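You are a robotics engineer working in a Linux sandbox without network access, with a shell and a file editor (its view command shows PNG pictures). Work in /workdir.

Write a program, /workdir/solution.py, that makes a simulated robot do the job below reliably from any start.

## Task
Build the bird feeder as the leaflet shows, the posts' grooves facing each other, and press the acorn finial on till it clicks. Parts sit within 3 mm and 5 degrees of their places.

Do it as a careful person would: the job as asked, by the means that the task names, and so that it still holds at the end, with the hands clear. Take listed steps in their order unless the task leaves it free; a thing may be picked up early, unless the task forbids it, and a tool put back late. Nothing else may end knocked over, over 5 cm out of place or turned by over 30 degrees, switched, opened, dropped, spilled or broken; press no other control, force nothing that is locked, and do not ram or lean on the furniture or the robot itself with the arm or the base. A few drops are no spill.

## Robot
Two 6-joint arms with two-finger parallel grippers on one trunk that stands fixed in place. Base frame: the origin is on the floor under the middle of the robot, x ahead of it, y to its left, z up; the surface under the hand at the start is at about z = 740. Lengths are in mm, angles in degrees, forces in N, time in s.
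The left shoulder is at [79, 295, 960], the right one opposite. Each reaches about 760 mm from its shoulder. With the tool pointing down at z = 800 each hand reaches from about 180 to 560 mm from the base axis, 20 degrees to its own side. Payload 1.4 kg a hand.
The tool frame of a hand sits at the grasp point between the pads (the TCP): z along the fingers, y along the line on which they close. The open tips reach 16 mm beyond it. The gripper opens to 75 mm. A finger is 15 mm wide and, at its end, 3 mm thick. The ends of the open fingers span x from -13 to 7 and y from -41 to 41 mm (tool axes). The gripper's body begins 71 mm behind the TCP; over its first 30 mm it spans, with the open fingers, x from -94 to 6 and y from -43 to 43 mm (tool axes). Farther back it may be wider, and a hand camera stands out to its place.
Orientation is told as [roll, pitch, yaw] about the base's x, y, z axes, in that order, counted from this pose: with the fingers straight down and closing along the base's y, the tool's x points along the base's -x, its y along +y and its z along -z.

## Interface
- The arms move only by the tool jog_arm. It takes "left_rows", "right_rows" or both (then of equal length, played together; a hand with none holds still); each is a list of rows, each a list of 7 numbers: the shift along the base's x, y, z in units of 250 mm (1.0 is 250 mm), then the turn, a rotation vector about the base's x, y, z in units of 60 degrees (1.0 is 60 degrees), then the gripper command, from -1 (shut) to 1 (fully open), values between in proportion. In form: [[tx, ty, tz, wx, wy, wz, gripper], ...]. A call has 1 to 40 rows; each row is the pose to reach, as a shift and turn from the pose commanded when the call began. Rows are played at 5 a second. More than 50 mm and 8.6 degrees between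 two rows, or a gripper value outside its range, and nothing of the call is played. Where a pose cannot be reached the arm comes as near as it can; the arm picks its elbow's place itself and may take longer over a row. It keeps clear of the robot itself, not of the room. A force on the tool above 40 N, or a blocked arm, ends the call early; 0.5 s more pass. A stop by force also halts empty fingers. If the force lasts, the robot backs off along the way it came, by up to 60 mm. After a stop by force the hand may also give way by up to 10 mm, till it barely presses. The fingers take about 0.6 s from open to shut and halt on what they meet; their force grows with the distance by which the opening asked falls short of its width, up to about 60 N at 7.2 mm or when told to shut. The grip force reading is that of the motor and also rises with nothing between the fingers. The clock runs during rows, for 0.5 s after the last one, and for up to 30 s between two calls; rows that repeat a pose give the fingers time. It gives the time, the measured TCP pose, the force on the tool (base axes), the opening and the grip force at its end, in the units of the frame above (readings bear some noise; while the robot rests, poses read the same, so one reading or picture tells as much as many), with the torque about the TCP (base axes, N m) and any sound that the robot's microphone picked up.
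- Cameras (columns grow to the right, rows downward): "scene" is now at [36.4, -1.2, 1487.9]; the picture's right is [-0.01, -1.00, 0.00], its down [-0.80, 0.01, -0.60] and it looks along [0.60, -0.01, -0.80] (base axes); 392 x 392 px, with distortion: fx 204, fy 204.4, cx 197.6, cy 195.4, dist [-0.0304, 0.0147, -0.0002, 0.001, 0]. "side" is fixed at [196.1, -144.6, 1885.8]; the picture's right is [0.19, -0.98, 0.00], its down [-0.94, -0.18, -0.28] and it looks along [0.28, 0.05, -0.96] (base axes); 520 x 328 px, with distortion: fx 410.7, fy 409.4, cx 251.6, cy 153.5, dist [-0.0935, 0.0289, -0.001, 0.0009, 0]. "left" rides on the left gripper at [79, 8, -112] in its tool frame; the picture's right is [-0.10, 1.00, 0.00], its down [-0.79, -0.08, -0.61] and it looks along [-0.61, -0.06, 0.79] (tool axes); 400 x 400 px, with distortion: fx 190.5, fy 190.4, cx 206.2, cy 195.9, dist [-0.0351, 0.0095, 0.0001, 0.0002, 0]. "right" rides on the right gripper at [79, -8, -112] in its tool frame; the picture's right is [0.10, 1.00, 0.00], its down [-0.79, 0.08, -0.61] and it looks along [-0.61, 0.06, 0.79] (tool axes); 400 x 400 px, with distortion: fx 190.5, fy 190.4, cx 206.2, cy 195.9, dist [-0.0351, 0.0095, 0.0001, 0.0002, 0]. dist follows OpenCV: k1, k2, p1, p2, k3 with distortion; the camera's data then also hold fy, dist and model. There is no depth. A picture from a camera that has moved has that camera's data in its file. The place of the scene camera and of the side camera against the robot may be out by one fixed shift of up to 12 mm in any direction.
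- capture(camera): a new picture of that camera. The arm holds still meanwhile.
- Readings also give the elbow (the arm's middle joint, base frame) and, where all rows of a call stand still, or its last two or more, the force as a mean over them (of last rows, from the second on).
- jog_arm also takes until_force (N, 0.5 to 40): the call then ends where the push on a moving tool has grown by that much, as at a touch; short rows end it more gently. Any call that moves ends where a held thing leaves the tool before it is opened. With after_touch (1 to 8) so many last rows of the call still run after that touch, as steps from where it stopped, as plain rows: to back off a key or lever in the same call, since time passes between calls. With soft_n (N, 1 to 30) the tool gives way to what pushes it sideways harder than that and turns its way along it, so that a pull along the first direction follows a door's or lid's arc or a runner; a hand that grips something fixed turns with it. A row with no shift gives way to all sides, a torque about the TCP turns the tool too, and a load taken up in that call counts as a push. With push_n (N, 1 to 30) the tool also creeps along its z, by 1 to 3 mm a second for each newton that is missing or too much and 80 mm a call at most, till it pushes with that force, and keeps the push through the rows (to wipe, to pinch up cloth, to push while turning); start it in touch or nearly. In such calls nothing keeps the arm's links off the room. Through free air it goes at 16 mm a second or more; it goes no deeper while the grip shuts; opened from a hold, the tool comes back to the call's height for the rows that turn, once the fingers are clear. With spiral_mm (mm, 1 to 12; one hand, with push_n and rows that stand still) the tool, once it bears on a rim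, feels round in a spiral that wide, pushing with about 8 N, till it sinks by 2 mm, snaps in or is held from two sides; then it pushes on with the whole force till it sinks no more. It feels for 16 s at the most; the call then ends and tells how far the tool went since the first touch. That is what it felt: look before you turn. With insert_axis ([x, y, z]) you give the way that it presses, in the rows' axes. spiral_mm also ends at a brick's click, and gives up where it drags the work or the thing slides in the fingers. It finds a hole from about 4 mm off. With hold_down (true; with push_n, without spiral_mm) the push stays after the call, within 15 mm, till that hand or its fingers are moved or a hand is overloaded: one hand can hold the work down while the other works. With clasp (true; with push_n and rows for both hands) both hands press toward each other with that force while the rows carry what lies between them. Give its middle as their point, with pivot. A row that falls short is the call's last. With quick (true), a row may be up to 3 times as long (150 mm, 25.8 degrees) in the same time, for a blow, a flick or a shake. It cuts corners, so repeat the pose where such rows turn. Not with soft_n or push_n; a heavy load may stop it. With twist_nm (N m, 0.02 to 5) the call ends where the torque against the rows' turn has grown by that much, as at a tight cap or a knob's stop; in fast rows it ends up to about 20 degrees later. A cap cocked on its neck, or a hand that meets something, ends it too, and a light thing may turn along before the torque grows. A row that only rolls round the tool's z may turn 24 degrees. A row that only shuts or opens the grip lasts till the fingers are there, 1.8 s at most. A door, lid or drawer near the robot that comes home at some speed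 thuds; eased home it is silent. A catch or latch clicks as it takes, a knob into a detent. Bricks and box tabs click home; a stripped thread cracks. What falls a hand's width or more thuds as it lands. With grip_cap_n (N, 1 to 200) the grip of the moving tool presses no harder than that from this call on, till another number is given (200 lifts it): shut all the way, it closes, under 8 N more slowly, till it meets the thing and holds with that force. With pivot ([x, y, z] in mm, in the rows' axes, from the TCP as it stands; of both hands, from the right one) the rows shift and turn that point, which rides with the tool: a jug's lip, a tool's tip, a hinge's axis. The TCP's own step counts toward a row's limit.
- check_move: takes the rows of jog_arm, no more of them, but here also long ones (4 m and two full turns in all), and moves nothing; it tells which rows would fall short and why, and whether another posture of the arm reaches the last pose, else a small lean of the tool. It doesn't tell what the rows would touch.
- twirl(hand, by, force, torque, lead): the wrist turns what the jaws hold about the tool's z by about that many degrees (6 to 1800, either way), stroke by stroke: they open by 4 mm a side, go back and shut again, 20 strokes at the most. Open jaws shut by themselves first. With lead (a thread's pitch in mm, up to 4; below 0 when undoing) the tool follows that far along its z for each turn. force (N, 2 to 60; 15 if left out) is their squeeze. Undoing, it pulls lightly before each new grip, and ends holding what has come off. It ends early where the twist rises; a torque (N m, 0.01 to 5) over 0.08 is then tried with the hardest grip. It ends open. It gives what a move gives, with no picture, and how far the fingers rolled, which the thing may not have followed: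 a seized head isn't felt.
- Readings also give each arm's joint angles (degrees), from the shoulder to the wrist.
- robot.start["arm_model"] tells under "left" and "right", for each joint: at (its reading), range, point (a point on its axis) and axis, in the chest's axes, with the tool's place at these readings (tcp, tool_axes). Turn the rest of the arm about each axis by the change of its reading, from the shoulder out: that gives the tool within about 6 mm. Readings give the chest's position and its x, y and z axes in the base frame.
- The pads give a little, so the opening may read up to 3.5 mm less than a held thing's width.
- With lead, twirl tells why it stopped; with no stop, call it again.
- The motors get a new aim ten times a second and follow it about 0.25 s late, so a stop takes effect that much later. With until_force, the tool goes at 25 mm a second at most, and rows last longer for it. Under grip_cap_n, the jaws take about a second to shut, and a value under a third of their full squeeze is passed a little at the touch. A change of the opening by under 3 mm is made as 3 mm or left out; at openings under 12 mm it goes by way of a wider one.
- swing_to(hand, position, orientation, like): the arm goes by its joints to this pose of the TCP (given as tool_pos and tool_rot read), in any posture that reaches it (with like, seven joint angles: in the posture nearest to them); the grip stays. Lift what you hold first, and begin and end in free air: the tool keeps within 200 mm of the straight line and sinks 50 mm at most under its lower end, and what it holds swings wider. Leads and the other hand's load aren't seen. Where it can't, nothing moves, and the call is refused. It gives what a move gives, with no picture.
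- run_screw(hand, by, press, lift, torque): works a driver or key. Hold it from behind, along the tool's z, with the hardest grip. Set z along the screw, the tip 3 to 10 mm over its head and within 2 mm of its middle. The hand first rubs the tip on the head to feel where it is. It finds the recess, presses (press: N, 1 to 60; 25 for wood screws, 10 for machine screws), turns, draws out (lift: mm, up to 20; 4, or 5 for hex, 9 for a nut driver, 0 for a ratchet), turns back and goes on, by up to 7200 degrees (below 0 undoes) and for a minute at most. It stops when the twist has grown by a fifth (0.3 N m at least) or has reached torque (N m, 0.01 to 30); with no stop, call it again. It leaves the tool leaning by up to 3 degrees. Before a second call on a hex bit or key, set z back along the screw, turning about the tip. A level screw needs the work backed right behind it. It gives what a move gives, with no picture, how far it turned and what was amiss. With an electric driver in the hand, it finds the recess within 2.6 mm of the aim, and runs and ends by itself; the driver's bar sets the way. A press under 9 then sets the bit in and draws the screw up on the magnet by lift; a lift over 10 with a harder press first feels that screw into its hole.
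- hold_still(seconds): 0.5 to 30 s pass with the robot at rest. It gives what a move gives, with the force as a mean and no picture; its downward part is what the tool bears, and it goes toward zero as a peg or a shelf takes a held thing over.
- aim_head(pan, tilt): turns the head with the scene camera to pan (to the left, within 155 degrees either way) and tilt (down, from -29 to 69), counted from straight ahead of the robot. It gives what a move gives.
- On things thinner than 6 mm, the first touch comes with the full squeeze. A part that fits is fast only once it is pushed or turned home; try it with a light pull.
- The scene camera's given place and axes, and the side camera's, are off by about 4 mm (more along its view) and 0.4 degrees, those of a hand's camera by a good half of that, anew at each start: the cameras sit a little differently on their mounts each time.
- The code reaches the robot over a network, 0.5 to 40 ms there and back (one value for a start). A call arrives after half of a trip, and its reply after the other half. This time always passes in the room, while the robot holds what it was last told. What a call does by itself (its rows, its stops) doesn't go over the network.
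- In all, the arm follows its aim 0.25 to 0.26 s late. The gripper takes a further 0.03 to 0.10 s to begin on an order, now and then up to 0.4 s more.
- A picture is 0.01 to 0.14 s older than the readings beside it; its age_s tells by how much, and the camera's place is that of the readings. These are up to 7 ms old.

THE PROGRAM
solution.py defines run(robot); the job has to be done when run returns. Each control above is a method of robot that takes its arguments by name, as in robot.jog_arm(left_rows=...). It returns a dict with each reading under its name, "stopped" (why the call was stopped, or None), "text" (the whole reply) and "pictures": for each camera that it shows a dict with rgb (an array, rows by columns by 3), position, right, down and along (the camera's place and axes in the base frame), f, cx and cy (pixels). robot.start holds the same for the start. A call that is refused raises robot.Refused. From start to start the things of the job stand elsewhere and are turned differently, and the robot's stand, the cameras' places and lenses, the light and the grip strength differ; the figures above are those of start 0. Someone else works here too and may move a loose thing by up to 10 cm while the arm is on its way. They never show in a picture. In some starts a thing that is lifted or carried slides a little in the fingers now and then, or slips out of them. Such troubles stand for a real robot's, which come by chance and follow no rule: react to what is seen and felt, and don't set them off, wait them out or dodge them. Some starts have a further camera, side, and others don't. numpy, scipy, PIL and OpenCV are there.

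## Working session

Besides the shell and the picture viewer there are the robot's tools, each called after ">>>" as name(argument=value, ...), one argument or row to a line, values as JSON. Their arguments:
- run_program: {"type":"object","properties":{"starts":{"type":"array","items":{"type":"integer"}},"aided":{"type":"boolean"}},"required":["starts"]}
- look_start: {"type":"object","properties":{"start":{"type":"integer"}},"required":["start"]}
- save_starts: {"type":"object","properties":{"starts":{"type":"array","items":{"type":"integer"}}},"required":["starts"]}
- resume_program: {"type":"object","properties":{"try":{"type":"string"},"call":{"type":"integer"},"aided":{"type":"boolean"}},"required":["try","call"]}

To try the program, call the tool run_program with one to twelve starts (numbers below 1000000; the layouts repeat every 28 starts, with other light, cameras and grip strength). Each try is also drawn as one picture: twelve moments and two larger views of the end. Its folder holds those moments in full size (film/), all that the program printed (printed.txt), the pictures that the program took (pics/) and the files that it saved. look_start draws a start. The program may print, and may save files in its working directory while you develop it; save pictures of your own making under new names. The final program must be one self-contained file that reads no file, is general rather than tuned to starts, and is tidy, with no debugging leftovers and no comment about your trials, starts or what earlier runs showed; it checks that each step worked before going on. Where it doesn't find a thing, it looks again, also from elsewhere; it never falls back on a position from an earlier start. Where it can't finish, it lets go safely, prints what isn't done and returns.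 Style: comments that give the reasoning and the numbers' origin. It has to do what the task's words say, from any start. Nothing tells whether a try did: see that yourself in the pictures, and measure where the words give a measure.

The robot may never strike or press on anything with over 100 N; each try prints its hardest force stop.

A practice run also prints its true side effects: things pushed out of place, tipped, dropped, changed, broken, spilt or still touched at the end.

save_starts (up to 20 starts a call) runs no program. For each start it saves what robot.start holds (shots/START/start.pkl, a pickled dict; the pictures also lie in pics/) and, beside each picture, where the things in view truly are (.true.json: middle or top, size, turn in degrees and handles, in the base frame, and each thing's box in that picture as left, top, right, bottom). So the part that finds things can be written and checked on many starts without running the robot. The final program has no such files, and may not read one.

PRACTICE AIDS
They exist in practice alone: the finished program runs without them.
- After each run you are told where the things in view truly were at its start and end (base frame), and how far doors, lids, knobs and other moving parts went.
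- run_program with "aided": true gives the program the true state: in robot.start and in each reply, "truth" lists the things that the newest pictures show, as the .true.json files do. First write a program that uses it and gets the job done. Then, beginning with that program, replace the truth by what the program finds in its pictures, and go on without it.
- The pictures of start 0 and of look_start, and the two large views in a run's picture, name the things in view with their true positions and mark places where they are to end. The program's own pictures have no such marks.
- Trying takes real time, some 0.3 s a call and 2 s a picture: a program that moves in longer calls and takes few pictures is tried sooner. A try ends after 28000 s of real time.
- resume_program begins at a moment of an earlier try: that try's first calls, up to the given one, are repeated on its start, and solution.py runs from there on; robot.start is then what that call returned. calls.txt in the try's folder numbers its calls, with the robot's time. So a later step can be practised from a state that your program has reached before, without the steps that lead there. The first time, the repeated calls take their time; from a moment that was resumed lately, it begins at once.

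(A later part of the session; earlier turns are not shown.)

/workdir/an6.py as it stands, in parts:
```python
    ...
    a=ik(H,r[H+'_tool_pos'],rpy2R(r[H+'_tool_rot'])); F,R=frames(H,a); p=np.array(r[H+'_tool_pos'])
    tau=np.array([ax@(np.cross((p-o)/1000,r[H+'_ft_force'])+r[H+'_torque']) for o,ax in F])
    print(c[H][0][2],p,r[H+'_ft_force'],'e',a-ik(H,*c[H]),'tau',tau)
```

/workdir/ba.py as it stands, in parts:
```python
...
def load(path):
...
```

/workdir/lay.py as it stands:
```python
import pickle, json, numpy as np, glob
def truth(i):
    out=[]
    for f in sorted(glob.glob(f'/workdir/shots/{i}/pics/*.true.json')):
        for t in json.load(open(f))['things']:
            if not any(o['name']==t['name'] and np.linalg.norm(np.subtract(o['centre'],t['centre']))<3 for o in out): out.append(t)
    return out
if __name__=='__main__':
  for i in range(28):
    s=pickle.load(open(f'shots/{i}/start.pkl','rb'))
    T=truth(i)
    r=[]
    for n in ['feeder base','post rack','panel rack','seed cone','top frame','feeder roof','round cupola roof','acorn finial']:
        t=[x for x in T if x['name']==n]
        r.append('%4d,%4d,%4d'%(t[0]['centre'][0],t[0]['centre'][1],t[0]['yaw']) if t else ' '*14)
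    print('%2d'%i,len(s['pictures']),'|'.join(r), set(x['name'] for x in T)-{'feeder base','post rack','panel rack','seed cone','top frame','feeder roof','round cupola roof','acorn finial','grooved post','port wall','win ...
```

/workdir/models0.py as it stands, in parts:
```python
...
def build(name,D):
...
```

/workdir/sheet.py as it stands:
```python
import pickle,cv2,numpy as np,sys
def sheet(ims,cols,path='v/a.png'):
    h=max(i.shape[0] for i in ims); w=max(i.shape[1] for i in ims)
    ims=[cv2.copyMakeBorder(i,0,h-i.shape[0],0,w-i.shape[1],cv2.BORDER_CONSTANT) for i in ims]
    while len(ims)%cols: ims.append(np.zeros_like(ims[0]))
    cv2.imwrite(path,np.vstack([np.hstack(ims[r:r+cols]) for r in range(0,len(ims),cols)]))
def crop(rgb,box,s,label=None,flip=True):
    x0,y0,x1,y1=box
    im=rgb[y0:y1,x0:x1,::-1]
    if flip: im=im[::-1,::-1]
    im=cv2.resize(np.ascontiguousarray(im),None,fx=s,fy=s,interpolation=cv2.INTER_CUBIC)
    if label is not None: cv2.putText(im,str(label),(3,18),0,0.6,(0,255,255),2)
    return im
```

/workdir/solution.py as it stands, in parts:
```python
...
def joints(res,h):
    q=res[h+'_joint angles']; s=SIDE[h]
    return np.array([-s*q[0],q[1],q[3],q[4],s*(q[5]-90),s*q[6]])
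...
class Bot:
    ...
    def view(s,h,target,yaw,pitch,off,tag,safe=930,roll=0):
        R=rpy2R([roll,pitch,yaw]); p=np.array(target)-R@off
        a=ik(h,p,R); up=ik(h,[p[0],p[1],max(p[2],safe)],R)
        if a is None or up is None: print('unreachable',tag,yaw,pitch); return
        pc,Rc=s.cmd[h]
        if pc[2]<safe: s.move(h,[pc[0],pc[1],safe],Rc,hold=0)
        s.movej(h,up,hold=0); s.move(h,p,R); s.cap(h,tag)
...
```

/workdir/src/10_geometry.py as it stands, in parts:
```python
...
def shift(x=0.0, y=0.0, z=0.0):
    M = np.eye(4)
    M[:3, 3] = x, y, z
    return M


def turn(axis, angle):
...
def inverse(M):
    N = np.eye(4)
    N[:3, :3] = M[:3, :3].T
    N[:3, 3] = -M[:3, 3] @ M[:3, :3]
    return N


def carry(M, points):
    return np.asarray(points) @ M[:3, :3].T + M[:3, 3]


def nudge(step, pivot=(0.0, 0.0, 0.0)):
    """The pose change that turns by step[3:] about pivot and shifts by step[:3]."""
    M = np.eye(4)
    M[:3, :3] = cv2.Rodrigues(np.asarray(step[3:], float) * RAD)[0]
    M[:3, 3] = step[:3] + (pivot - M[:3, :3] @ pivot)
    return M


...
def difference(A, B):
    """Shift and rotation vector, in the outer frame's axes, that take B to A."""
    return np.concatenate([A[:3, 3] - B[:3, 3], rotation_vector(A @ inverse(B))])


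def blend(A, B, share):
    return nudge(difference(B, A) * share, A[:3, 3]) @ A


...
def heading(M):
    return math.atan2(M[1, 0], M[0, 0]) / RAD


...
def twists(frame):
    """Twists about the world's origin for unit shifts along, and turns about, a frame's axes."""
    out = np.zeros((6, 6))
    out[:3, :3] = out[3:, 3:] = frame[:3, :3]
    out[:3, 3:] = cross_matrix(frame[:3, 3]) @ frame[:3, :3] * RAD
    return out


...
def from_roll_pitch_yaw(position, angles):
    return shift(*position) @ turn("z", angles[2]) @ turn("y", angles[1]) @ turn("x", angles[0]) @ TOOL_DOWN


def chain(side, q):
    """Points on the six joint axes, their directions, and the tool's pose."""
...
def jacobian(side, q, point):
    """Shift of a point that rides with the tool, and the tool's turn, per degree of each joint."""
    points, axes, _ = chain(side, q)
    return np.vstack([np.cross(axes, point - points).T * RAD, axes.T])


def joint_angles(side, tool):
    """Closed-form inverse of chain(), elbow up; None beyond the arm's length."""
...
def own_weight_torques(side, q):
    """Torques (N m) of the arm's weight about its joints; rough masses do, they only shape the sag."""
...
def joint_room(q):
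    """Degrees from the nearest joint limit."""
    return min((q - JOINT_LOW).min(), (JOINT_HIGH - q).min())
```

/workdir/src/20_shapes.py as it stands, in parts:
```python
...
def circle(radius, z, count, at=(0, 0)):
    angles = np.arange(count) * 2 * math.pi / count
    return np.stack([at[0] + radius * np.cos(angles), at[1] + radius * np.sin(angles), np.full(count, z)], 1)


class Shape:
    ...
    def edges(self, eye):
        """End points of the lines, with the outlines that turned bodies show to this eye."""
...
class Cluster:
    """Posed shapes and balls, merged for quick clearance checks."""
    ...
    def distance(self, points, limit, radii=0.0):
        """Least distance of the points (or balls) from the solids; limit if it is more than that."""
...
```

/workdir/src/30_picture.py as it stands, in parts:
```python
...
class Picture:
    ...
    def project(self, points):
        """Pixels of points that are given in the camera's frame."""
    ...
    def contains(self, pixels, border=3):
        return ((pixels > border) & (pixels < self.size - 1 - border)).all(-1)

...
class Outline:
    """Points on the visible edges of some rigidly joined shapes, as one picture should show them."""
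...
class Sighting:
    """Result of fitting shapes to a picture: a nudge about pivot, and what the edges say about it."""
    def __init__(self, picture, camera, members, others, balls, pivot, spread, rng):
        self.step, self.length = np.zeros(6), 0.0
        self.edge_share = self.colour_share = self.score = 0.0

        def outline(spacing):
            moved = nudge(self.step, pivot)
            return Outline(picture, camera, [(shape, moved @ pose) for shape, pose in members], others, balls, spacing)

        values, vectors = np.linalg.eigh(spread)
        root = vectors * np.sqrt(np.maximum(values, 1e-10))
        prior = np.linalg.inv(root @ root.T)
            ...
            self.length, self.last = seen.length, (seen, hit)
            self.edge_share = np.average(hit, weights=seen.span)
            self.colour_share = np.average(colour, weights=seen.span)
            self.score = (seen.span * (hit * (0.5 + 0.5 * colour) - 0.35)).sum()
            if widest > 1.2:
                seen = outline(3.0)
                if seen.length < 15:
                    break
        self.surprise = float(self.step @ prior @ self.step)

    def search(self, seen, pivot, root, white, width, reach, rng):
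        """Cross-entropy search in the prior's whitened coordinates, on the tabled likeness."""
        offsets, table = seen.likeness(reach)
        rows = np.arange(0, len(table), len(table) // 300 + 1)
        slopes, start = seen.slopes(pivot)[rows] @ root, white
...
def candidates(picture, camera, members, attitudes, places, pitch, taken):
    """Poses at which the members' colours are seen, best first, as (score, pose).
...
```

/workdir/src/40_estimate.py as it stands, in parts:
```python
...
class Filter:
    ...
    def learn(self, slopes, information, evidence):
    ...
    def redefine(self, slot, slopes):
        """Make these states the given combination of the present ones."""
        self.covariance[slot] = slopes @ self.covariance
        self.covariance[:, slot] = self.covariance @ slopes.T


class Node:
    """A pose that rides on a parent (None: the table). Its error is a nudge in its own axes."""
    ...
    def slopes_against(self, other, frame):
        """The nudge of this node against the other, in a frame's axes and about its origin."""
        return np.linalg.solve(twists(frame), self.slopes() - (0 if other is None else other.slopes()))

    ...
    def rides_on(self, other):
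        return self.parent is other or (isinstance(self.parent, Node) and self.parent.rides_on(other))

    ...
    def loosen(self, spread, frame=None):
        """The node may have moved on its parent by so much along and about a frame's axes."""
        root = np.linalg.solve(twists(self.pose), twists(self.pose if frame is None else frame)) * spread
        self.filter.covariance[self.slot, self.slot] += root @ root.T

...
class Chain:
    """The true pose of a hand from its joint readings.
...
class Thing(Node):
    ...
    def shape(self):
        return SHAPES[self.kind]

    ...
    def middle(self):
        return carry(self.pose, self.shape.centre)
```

```bash
cd /workdir && cat > src/50_arm.py <<'E'


# ---------------------------------------------------------------------------
# An arm: readings, clearances, paths, and moves that allow for soft joints.
# ---------------------------------------------------------------------------

ROW_UNITS = np.array([250.0] * 3 + [60.0] * 3)
FULL_OPENING = 75.0
# Measured by small steps in free air and by leaning on the table: each joint rests this many
# degrees short of its command, and gives way with this stiffness (N m per radian).
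LAG = np.array([0.2, 0.75, 0.35, 0.3, 0.3, 0.28])
STIFFNESS = np.array([80.0, 80.0, 80.0, 10.0, 10.0, 10.0])
# What the offsets of Chain leave unexplained; it changes over some tens of degrees of joint travel.
SLOP = np.array([0.7, 0.7, 0.7, 0.2, 0.2, 0.2])
SLOP_TRAVEL = 25.0
LINK_RADIUS = 46.0
MAST = [(0.0, 0.0, z, 75.0) for z in range(700, 1500, 100)]


class Trouble(Exception):
    """A step did not go as planned."""


def read_pose(reply, name):
    return from_roll_pitch_yaw(reply[name + "_tool_pos"], reply[name + "_tool_rot"])


def hand_members(opening):
    return [(GRIPPER_BODY, np.eye(4)), (HAND_CAMERA, np.eye(4))] + [
        (finger, shift(y=sign * opening / 2)) for sign, finger in FINGERS.items()]


def link_balls(side, q):
    points = chain(side, q)[0]
    centres = [a + (b - a) * share for a, b in zip(points[1:3], points[2:4]) for share in np.linspace(0.2, 1, 6)]
    return np.column_stack([np.array([*centres, points[4]]), np.full(13, LINK_RADIUS)])


@functools.lru_cache(maxsize=None)
def bare_hand(opening):
    return Cluster(hand_members(opening))


class Arm:
    def __init__(self, scene, name, side):
        self.scene, self.robot, self.name, self.side = scene, scene.robot, name, side
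        start = self.robot.start
        self.aim = read_pose(start, name)
        self.chain = Chain(scene.filter, side, joint_angles(side, self.aim))
        self.tool = Node(scene.filter, self.chain, np.eye(4), SLOP)
        self.mount = inverse(self.aim) @ Picture(start["pictures"][name]).reported
        self.camera = Node(scene.filter, self.tool, self.mount, [2.0, 2.0, 3.0, 0.3, 0.3, 0.3])
        self.opening = self.gap = FULL_OPENING
        self.goal, self.lead, self.droop = self.read, np.zeros(6), np.zeros(6)
        self.force, self.load, self.grey = np.zeros(3), None, None

    @property
    def read(self):
        return self.chain.read

    @property
    def pose(self):
        return self.tool.pose

    def note(self, pose):
        """Take in a reading of the tool's pose."""
        read = joint_angles(self.side, pose)
        if read is not None and np.abs(read - self.read).max() > 0.03:
            kept = math.exp(-np.linalg.norm(read - self.read) / SLOP_TRAVEL - 0.01)
            self.chain.set(read)
            self.scene.filter.redefine(self.tool.slot, kept * np.eye(STATES)[self.tool.slot])
            self.tool.local = blend(np.eye(4), self.tool.local, kept)
            self.tool.loosen(SLOP * math.sqrt(1 - kept ** 2))

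    def solve(self, pose, room=0.0):
        """The readings at which the hand is truly at this pose; None if it is out of reach."""
        bias = self.chain.bias
        true = joint_angles(self.side, shift(*-bias[12:]) @ pose @ inverse(self.tool.local))
        if true is None:
            return None
        read = true - bias[:6] - bias[6:12] * own_weight_torques(self.side, true - bias[:6])
        return read if joint_room(read) >= room else None

    def pose_at(self, read):
        bias = self.chain.bias
        true = read + bias[:6] + bias[6:12] * own_weight_torques(self.side, read)
        return shift(*bias[12:]) @ chain(self.side, true)[2] @ self.tool.local

    def body(self, read=None):
        """The hand's shapes and the links' balls, where they are or would be at these readings."""
        pose = self.pose if read is None else self.pose_at(read)
        balls = link_balls(self.side, self.read if read is None else read)
        balls[:, :3] += self.chain.bias[12:]
        return [(shape, pose @ local) for shape, local in hand_members(self.gap)], balls

    def clearance(self, read, moving, obstacles, limit):
        """Least distance of the moving cluster (in the tool's frame) and the links from obstacles and table."""
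        pose = self.pose_at(read)
        balls = link_balls(self.side, read)
        gap = min(limit, (moving.skin @ pose[2, :3]).min() + pose[2, 3] - TABLE, balls[:, 2].min() - LINK_RADIUS - TABLE)
        gap = obstacles.distance(balls[:, :3], gap, LINK_RADIUS)
        apart = np.linalg.norm(balls[:, None, :3] - obstacles.balls[:, :3], axis=2) - obstacles.balls[:, 3]
        return obstacles.gap(moving, pose, min(gap, apart.min() - LINK_RADIUS))

    def laden(self):
        if self.load is None:
            return bare_hand(round(max(self.gap, self.opening)))
        return Cluster(hand_members(self.gap) + [(self.load.shape, self.load.local)])

    def route(self, goal, margin=22.0):
        """Corners of a free path in joint space, by two random trees that grow toward each other."""
        moving, obstacles = self.laden(), self.scene.obstacles(self)
        ends = [(q, self.clearance(q, moving, obstacles, margin)) for q in (self.read, goal)]

        def free(a, b):
            count = int(np.abs((b - a) * (1, 1, 0.8, 0.5, 0.4, 0.25)).sum() / 2.5) + 1
            for k in sorted(range(1, count + 1), key=lambda k: -(k & -k)):
                q = a + (b - a) * k / count
                # Near its ends a path may be as tight as they are.
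                needed = min(margin, *(gap - 1.5 + 0.5 * np.abs(q - end).max() for end, gap in ends))
                if self.clearance(q, moving, obstacles, margin) < needed:
                    return False
            return True

        def raised(q):
            poses = (shift(z=up) @ self.pose_at(q) for up in (40, 90, 150))
            return [way for way in (self.solve(pose, 1) for pose in poses) if way is not None]

        trees = [[(self.read, None)], [(goal, None)]]
        seeds = [goal, *raised(self.read), *raised(goal)]
        for attempt in range(400):
            wander = self.scene.rng.normal(0, 8 + attempt / 6, 6) + (0, -12, -5, 0, 0, 0)
            sample = seeds[attempt] if attempt < len(seeds) else np.clip(
                self.read + (goal - self.read) * self.scene.rng.random() + wander, JOINT_LOW + 2, JOINT_HIGH - 2)
            if self.pose_at(sample)[2, 3] < TABLE:
                continue
            joined = []
            for tree in trees:
                nearest = sorted(tree, key=lambda node: np.abs(node[0] - sample).sum())[:2]
                parent = next((node for node in nearest if free(node[0], sample)), None)
                if parent:
                    tree.append((sample, parent))
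                    joined.append(tree[-1])
            if len(joined) == 2:
                path = []
                for node in joined:
                    path.reverse()
                    while node:
                        path.append(node[0])
                        node = node[1]
                corners, at = [], 0
                while at < len(path) - 1:
                    at = next(k for k in range(len(path) - 1, at, -1) if k == at + 1 or free(path[at], path[k]))
                    corners.append(path[at])
                return corners
        raise Trouble(f"no free path for the {self.name} arm")

    def play(self, commands, **options):
        """Send joint commands as rows. Tells whether they ran to their end."""
        poses = [chain(self.side, np.clip(q, JOINT_LOW - 1.5, JOINT_HIGH + 1.5))[2] for q in commands]
        return self.play_poses(poses, **options)

    def play_poses(self, poses, **options):
        steps, last = [], self.aim
        for pose in poses:
            change = difference(pose, last)
            count = int(max(np.linalg.norm(change[:3]) / 48, np.linalg.norm(change[3:]) / 8.2)) + 1
            steps += [blend(last, pose, k / count) for k in range(1, count + 1)]
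            last = pose
        while steps:
            rows = []
            for pose in steps[:40]:
                change = difference(pose, self.aim)
                if np.linalg.norm(change[3:]) > 165:
                    break
                rows.append([*(change / ROW_UNITS).tolist(), float(2 * self.opening / FULL_OPENING - 1)])
            self.aim, steps = steps[len(rows) - 1], steps[len(rows):]
            reply = self.robot.jog_arm(**{self.name + "_rows": rows}, **options)
            self.scene.take(reply)
            if reply["stopped"] or "out of reach" in reply["text"]:
                # The robot then takes the pose that it has got to as its command.
                self.aim, self.goal = read_pose(reply, self.name), self.read
                self.lead, self.droop = np.zeros(6), np.zeros(6)
                return False
        return True

    def follow(self, path, push=None):
        """Go through these readings, each joint led by its lag; push is a force and its point, kept at the end."""
        commands, last = [], self.read
        for q in path:
            moving = np.abs(q - last) > 0.04
            self.lead = np.where(moving, LAG * np.sign(q - last), self.lead * (len(path) > 2))
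            last = np.where(moving, q, last)
            commands.append(q + self.lead + self.droop)
        self.goal = path[-1]
        if push is not None:
            commands += [commands[-1] + self.give(*push) * share for share in (0.33, 0.67, 1.0)]
        return self.play(commands + commands[-1:])

    def give(self, force, point):
        """Degrees by which the joints must be commanded past where they are, to exert this force."""
        levers = jacobian(self.side, self.chain.true, point - self.chain.bias[12:])[:3]
        return levers.T @ force / 1000 / RAD / STIFFNESS / RAD

    def travel(self, goal):
        """Go to these readings through free air."""
        for _ in range(3):
            path, last = [], self.read
            for corner in self.route(goal):
                # Rows of 7 degrees and 40 mm at most, eased at both ends so that corners are not cut.
                swing = np.linalg.norm(jacobian(self.side, last, self.pose_at(last)[:3, 3])[:3] @ (corner - last))
                count = int(max(np.abs(corner - last).max() / 6.5, swing / 40)) + 1
                shares = np.interp(np.arange(1, count + 3), [0, 2, count, count + 2], [0, 1, count - 1, count]) / count \
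                    if count > 2 else np.arange(1, count + 2) / (count + 1)
                path += [last + (corner - last) * share for share in shares]
                last = corner
            if self.follow(path):
                self.learn_droop()
                return
        raise Trouble(f"the {self.name} arm is held up")

    def learn_droop(self):
        """After a move in free air: an error beyond the joints' scatter is sag, and will come again."""
        error = self.goal - self.read
        self.droop = np.clip(self.droop + error * (0.3 + 0.6 * np.minimum(np.abs(error) / LAG, 1) ** 2), -5, 5)

    def line(self, pose, pace=12.0, push=None):
        """Move straight to a pose, by pace mm a row."""
        start = self.pose
        change = difference(pose, start)
        count = int(max(np.linalg.norm(change[:3]) / pace, np.linalg.norm(change[3:]) / 4)) + 1
        path = [self.solve(blend(start, pose, k / count), -1) for k in range(1, count + 1)]
        if any(q is None for q in path):
            raise Trouble(f"the {self.name} arm cannot reach")
        return self.follow(path, push)

    def miss(self, pose, point):
        """Shift of a point on the tool, and turn, that would bring the hand to this pose."""
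        return difference(pose @ shift(*point), self.pose @ shift(*point))

    def settle(self, pose, point=(0, 0, 0), within=(1.0, 1.5, 0.6), tries=5):
        """Correct in free air until the point is within so many mm (level, height) and degrees."""
        for _ in range(tries):
            miss = self.miss(pose, point)
            if (np.array([np.hypot(*miss[:2]), abs(miss[2]), np.linalg.norm(miss[3:])]) < within).all():
                return True
            if not self.line(pose):
                raise Trouble(f"the {self.name} hand met something")
            self.learn_droop()
        return False

    def set_opening(self, opening, **options):
        self.opening = min(opening, FULL_OPENING)
        self.play_poses([self.aim] * 2, **options)
E
cat > src/60_scene.py <<'E'


# ---------------------------------------------------------------------------
# The scene: all things, and how pictures find and follow them.
# ---------------------------------------------------------------------------

ON_TABLE = np.array([1.0, 1.0, 0.0, 0.0, 0.0, 1.0])
# Symmetry about z in degrees (0: round).
SYMMETRY = {"base": 90, "frame": 90, "roof": 90, "post": 360, "wall": 180, "pane": 180,
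            "cone": 0, "cupola": 0, "acorn": 0, "post rack": 180, "panel rack": 360}
# How far a part can shift and lean in a hole or slot, about its foot.
PLAY = {"post": (0.3, 0.3, 0.1, 0.5, 0.5, 0.8), "wall": (0.8, 0.4, 0.1, 1.5, 0.2, 0.5),
        "pane": (0.8, 0.4, 0.1, 1.5, 0.2, 0.5), "cone": (0.4, 0.4, 0.2, 0.3, 0.3, 0.0),
        "frame": (0.5, 0.5, 0.2, 0.2, 0.2, 0.5), "roof": (0.6, 0.6, 0.3, 0.3, 0.3, 0.8),
        "cupola": (0.4, 0.4, 0.3, 0.6, 0.6, 0.0), "acorn": (0.3, 0.3, 0.5, 1.0, 1.0, 0.0)}
LYING_ACORN = shift(z=11.5) @ turn("y", -88) @ shift(z=-18)


def attitudes(kind):
    """The ways in which a thing stands on the table at the start."""
    if kind == "leaflet":
        return [turn("z", yaw) for yaw in range(-40, 41, 10)]
    if kind == "acorn":
        return [turn("z", yaw) @ LYING_ACORN for yaw in range(0, 360, 20)]
    return [turn("z", yaw) for yaw in range(0, SYMMETRY[kind] or 1, 10)]


class View:
    """A picture with the camera that took it. It is good until that camera moves."""

    def __init__(self, picture, camera):
        self.picture, self.camera = picture, camera
        self.seen = {}


class Scene:
    def __init__(self, robot):
        self.robot, self.filter, self.rng = robot, Filter(), np.random.default_rng(0)
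        self.left, self.right = self.arms = Arm(self, "left", 1), Arm(self, "right", -1)
        self.head, self.head_grey = Node(self.filter, None, np.eye(4), np.zeros(6)), None
        kinds = ["leaflet", "base", "panel rack", "post rack", "roof", "frame", "cupola", "cone", "acorn"]
        self.loose = [Thing(self.filter, kind) for kind in kinds]
        (self.leaflet, self.base, self.panel_rack, self.post_rack,
         self.roof, self.frame, self.cupola, self.cone, self.acorn) = self.loose
        self.posts = [Thing(self.filter, "post") for _ in RACK_SLOTS]
        self.panels = [Thing(self.filter, kind) for kind in ("wall", "wall", "pane", "pane")]
        for post, panel, x in zip(self.posts, self.panels, RACK_SLOTS):
            post.put(self.post_rack, shift(x, 0, 10), PLAY["post"])
            panel.put(self.panel_rack, shift(x, 0, 8) @ turn("z", 90), PLAY["wall"])
        self.things = self.loose + self.posts + self.panels

    def take(self, reply):
        for arm in self.arms:
            arm.note(read_pose(reply, arm.name))
            arm.gap, arm.force = reply[arm.name + "_finger_gap"], np.array(reply[arm.name + "_ft_force"])

    def riders(self, thing):
        return [other for other in self.things if other.rides_on(thing)]

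    def obstacles(self, arm, without=()):
        other = self.arms[arm is self.left]
        members, balls = other.body()
        members += [(thing.shape, thing.pose) for thing in self.things
                    if thing.found and thing is not arm.load and thing not in without]
        return Cluster(members, [*balls, *MAST])

    def blockers(self, camera, without):
        """What may hide something from a camera: shapes, each swollen by its doubt, and balls."""
        bodies = [(thing.shape, thing.pose, 0.3) for thing in self.things if thing.found and thing not in without]
        balls = []
        for arm in self.arms:
            members, links = arm.body()
            if camera is arm.camera:
                bodies += [(shape, pose, 1.5) for shape, pose in members if shape is not HAND_CAMERA]
            else:
                bodies += [(shape, pose, 3.0) for shape, pose in members]
                balls += list(links)
        return bodies, balls

    def look(self, arm=None):
        """A new picture from a hand, or from the head."""
        name = arm.name if arm else "scene"
        shot = self.robot.capture(camera=name)["pictures"][name]
        if arm:
            picture = Picture(shot, arm.grey)
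            arm.grey = picture.grey
            arm.note(picture.reported @ inverse(arm.mount))
            return View(picture, arm.camera)
        picture = Picture(shot, self.head_grey)
        if self.head_grey is None or np.abs(difference(picture.reported, self.head_reported)).max() > 0.5:
            self.head.put(None, picture.reported, [8.0, 8.0, 9.0, 0.5, 0.5, 0.5])
        self.head_grey, self.head_reported = picture.grey, picture.reported
        return View(picture, self.head)

    def sight(self, view, thing, slack=None, frame=None, pose=None, riders=()):
        """Fit a thing's edges. Slack widens the doubt along a frame's axes; pose replaces the estimate."""
        pose = thing.pose if pose is None else pose
        pivot = shift(*carry(pose, thing.shape.centre))
        slopes = thing.slopes_against(view.camera, pivot)
        spread = self.filter.spread(slopes)
        if slack is not None:
            root = np.linalg.solve(twists(pivot), twists(pivot if frame is None else frame)) * slack
            spread = spread + root @ root.T
        group = [thing, *riders]
        members = [(member.shape, pose @ inverse(thing.pose) @ member.pose) for member in group]
        sighting = Sighting(view.picture, view.camera.pose, members, *self.blockers(view.camera, group),
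                            pivot[:3, 3], spread, self.rng)
        sighting.slopes, sighting.pose = slopes, nudge(sighting.step, pivot[:3, 3]) @ pose
        return sighting

    def believe(self, view, thing, sighting):
        self.filter.learn(sighting.slopes, sighting.information, sighting.evidence)
        view.seen[thing] = sighting

    def size_in(self, view, thing):
        """Radius in px of a thing that is at least partly in the picture, else 0."""
        local = carry(inverse(view.camera.pose) @ thing.pose, thing.shape.corners)
        share = (view.picture.contains(view.picture.project(local)) & (local[:, 2] > 20)).mean()
        return math.sqrt(share) * thing.shape.radius * view.picture.focal[0] / np.linalg.norm(local.mean(0))

    def study(self, view, things=None):
        """Learn from the things that are where they should be, the large ones first, as they fix the camera."""
        sizes = {thing: self.size_in(view, thing) for thing in things or self.things
                 if thing.found and thing is not self.leaflet and thing not in view.seen}
        for thing in sorted(sizes, key=lambda thing: -sizes[thing] / (1 + 2 * (thing.parent is not None))):
            if sizes[thing] > 9:
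                sighting = self.sight(view, thing)
                if sighting.good:
                    self.believe(view, thing, sighting)
        return view

    def taken(self, view, without):
        """The pixels that belong to other things."""
        taken = np.zeros(view.picture.size[::-1], np.float32)
        for thing in self.things:
            if thing.found and thing not in without and thing.kind != "pane":
                for hull in thing.shape.hulls:
                    local = carry(inverse(view.camera.pose) @ thing.pose, hull)
                    if local[:, 2].min() > 20:
                        cv2.fillConvexPoly(taken, cv2.convexHull(view.picture.project(local).round().astype(np.int32)), 1)
        return taken

    def find(self, view, thing, centre=None, reach=None, ways=None, level=TABLE):
        """Search a picture for a thing on the table, everywhere or within reach of a centre."""
        riders = self.riders(thing)
        members = [(member.shape, inverse(thing.pose) @ member.pose) for member in (thing, *riders)]
        pitch = 70 if view.camera is self.head else 45
        if centre is None:
            places = itertools.product(range(170, 1050, pitch), range(-700, 701, pitch), [level])
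        else:
            steps = pitch * np.arange(-(reach // pitch) - 1, reach // pitch + 2)
            places = [(centre[0] + x, centre[1] + y, level) for x in steps for y in steps
                      if math.hypot(x, y) < reach + pitch * 0.6]
        ranked = candidates(view.picture, view.camera.pose, members, ways or attitudes(thing.kind), places, pitch,
                            self.taken(view, (thing, *riders)))
        slack = ON_TABLE * (6, 6, 0, 0, 0, 8) * (2 if view.camera is self.head else 1)
        tried, best = [], None
        for score, pose in ranked:
            if score < max(0.2, 0.7 * ranked[0][0]) or len(tried) == 6:
                break
            if any(np.linalg.norm(difference(pose, other) / (15, 15, 15, 25, 25, 25)) < 1 for other in tried):
                continue
            tried.append(pose)
            was = thing.parent, thing.local
            thing.parent, thing.local = None, pose
            sighting = self.sight(view, thing, slack, riders=riders)
            thing.parent, thing.local = was
            sighting.merit = score * (0.3 + sighting.edge_share) * (0.3 + sighting.colour_share)
            if best is None or sighting.merit > best.merit:
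                best = sighting
        if best is None or best.merit < 0.2:
            return False
        thing.put(None, best.pose, slack + (0, 0, 0.1, 0.05, 0.05, 0), shift(*carry(best.pose, thing.shape.centre)))
        for member in (thing, *riders):
            member.found = True
        thing.merit = best.merit
        return True
E
cat > build.sh <<'E'
#!/bin/bash
# build.sh [extra.py ...] : joins src/*.py (and practice extras) into solution.py ; lib.py is the importable copy
cd /workdir; cat src/*.py > lib.py; cat lib.py "$@" > solution.py
E
chmod +x build.sh
python - <<'E'
p='/workdir/src/30_picture.py'; s=open(p).read()
s=s.replace("self.edge_share = self.colour_share = self.score = 0.0","self.edge_share = self.colour_share = self.score = self.surprise = 0.0")
s=s.replace('''        self.surprise = float(self.step @ prior @ self.step)
''','''        self.surprise = float(self.step @ prior @ self.step)

    @property
    def good(self):
        return self.length > 25 and self.edge_share > 0.5 and self.colour_share > 0.4 and self.surprise < 30
''')
open(p,'w').write(s)
E
./build.sh
cat > t_scene.py <<'E'
import pickle,time,sys
from lib import *
from lay import truth
from sheet import *
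np.set_printoptions(precision=2,suppress=True,linewidth=170)
NAMES={'feeder base':'base','post rack':'post rack','panel rack':'panel rack','seed cone':'cone','top frame':'frame','feeder roof':'roof','round cupola roof':'cupola','acorn finial':'acorn','grooved post':'post','port wall':'wall','window pane':'pane'}
class Fake:
    def __init__(s,start): s.start=start; s.pics=start['pictures']
    def capture(s,camera): return {'pictures':{camera:s.pics[camera]}}
def draw(sc,view,rgb,scale=2,box=None,things=None):
    im=cv2.resize(np.ascontiguousarray(rgb[...,::-1]),None,fx=scale,fy=scale,interpolation=cv2.INTER_CUBIC)
    for t in things or sc.things:
        if not t.found: continue
        o=Outline(view.picture,view.camera.pose,[(t.shape,t.pose)],*sc.blockers(view.camera,[t]),spacing=2)
        if o.length:
            for p in o.pixels: cv2.circle(im,tuple(((p+.5)*scale-.5).round().astype(int)),0,(0,255,255) if t in view.seen else (255,0,255),-1)
    if box: im=im[box[1]*scale:box[3]*scale,box[0]*scale:box[2]*scale]
    return im
if __name__=='__main__':
  ims=[]
  for i in map(int,sys.argv[1:]):
    st=pickle.load(open(f'shots/{i}/start.pkl','rb')); sc=Scene(Fake(st)); v=sc.look(); t0=time.time(); out=[]
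    T=truth(i)
    for th in sc.loose:
        ok=sc.find(v,th); tr=[t for t in T if NAMES[t['name']]==th.kind]
        if not ok: out.append(th.kind+' --'); continue
        e=np.linalg.norm(th.middle[:2]-tr[0]['centre'][:2]) if tr else -1
        sym=SYMMETRY.get(th.kind) or 360
        ey=(heading(th.pose)-tr[0]['yaw']+sym/2)%sym-sym/2 if tr and SYMMETRY.get(th.kind) else 0
        out.append('%s %.2f %d/%d'%(th.kind,th.merit,e,ey))
    print(i,'%.1fs'%(time.time()-t0),' | '.join(out))
    ims.append(draw(sc,v,st['pictures']['scene']['rgb'],2,(70,80,350,290)))
  sheet(ims,3)
E
python t_scene.py 0 1 9 10 11 12 23 25 26
```

```text
0 23.2s leaflet 0.69 -1/0 | base 1.23 7/-1 | panel rack 0.89 9/0 | post rack 0.66 5/0 | roof 1.16 5/-1 | frame 1.07 7/0 | cupola 1.03 13/0 | cone 0.91 6/0 | acorn 0.82 7/0
1 20.9s leaflet 0.81 -1/0 | base 1.10 5/0 | panel rack 0.78 6/0 | post rack -- | roof 1.12 3/0 | frame 0.91 5/0 | cupola 1.09 8/0 | cone 1.09 3/0 | acorn 0.73 6/0
9 21.9s leaflet 0.69 -1/0 | base 1.21 3/0 | panel rack 0.97 3/0 | post rack 0.82 3/0 | roof 1.10 4/0 | frame 1.03 2/0 | cupola 1.18 3/0 | cone 1.18 6/0 | acorn 0.91 3/0
10 22.6s leaflet 0.70 -1/0 | base 1.03 4/0 | panel rack 0.87 4/0 | post rack 0.63 5/0 | roof 1.02 8/0 | frame 0.80 7/0 | cupola 0.91 2/0 | cone 1.10 9/0 | acorn 0.71 10/0
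11 24.8s leaflet 0.70 -1/0 | base 0.94 5/0 | panel rack 0.77 15/0 | post rack 0.70 6/0 | roof 1.08 10/1 | frame 0.87 9/0 | cupola 1.09 6/0 | cone 1.10 14/0 | acorn 0.82 2/0
12 25.1s leaflet 0.75 -1/0 | base 1.09 5/0 | panel rack 0.73 8/0 | post rack 0.77 -1/0 | roof 1.05 11/0 | frame 0.89 4/0 | cupola 1.06 5/0 | cone 1.11 7/0 | acorn 0.84 4/0
23 25.4s leaflet 0.72 -1/0 | base 1.04 2/0 | panel rack 0.81 3/0 | post rack 0.42 4/-1 | roof 1.09 9/0 | frame 0.86 5/0 | cupola 1.00 3/0 | cone 1.10 13/0 | acorn 0.54 10/0
25 24.4s leaflet 0.75 -1/0 | base 0.98 3/0 | panel rack 0.83 2/0 | post rack 0.82 6/0 | roof 1.02 5/0 | frame 0.91 5/0 | cupola 1.07 9/0 | cone 0.89 16/0 | acorn 0.80 6/0
26 23.6s leaflet 0.72 -1/0 | base 1.24 7/0 | panel rack 0.98 9/0 | post rack 0.68 7/0 | roof 0.59 9/0 | frame 1.07 7/0 | cupola 1.22 9/0 | cone 1.12 14/0 | acorn 0.92 10/0
```

View /workdir/v/a.png

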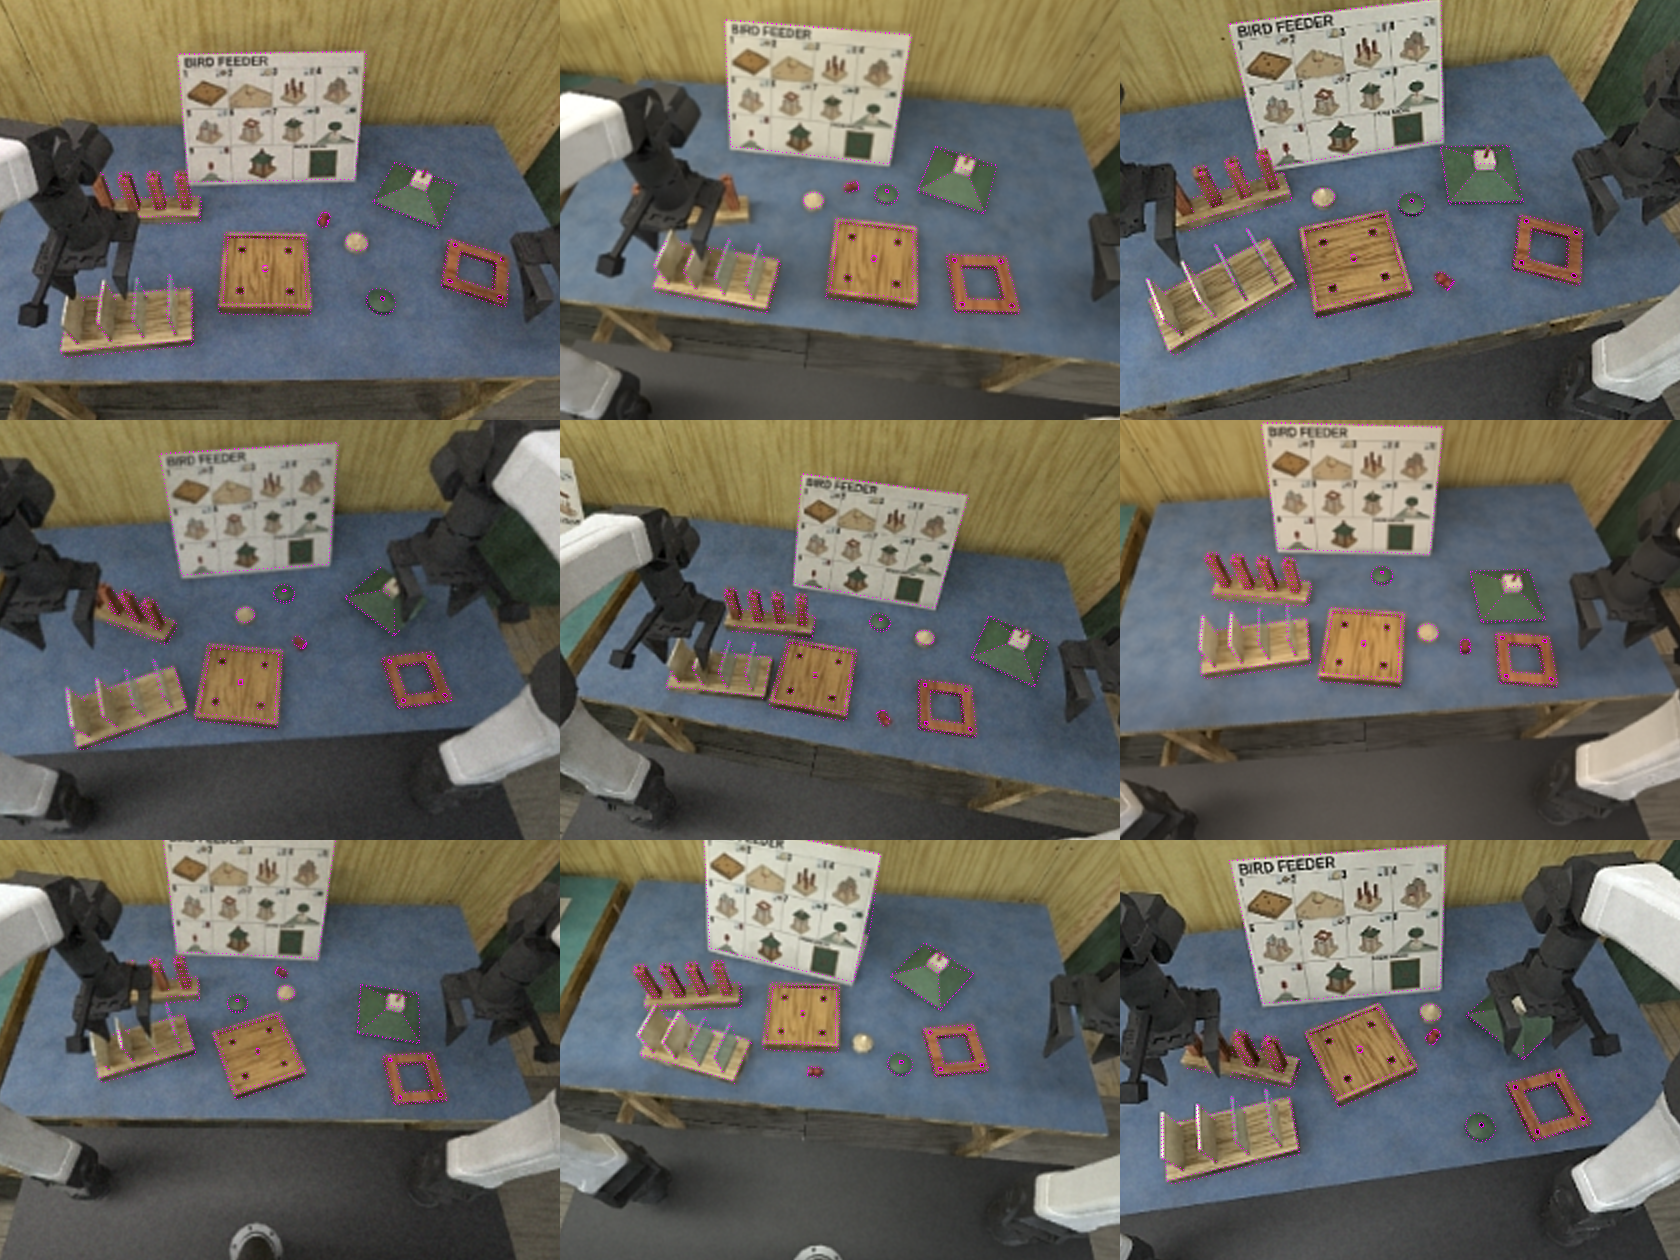

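```bash
cd /workdir && python -m cProfile -s tottime t_scene.py 0 | head -24 | cut -c1-150
```

```text
0 25.5s leaflet 0.69 -1/0 | base 1.23 7/-1 | panel rack 0.89 9/0 | post rack 0.66 5/0 | roof 1.16 5/-1 | frame 1.07 7/0 | cupola 1.03 13/0 | cone 0.91
         9231629 function calls (9216514 primitive calls) in 25.954 seconds

   Ordered by: internal time

   ncalls  tottime  percall  cumtime  percall filename:lineno(function)
    49246   14.979    0.000   14.979    0.000 {matchTemplate}
   156216    2.669    0.000    3.258    0.000 lib.py:445(project)
    17531    1.107    0.000    7.228    0.000 lib.py:649(silhouette)
        9    0.669    0.074   24.479    2.720 lib.py:666(candidates)
   410093    0.629    0.000    0.629    0.000 {method 'reduce' of 'numpy.ufunc' objects}
   189750    0.490    0.000    0.509    0.000 lib.py:40(carry)
   159015    0.464    0.000    0.730    0.000 lib.py:33(inverse)
   157933    0.396    0.000    0.481    0.000 shape_base.py:380(stack)
   134968    0.292    0.000    0.667    0.000 _methods.py:117(_mean)
   216918    0.268    0.000    0.367    0.000 _twodim_base_impl.py:176(eye)
   154261    0.264    0.000    0.480    0.000 _linalg.py:2623(norm)
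   134624    0.179    0.000    0.179    0.000 {fillConvexPoly}
   134624    0.149    0.000    0.149    0.000 {convexHull}
   243840    0.147    0.000    0.147    0.000 {method 'astype' of 'numpy.ndarray' objects}
    17572    0.141    0.000    0.240    0.000 lib.py:474(passes)
   134968    0.125    0.000    0.161    0.000 _methods.py:75(_count_reduce_items)
    17531    0.115    0.000    0.115    0.000 {dilate}
   134422    0.113    0.000    1.220    0.000 lib.py:655(<lambda>)
```

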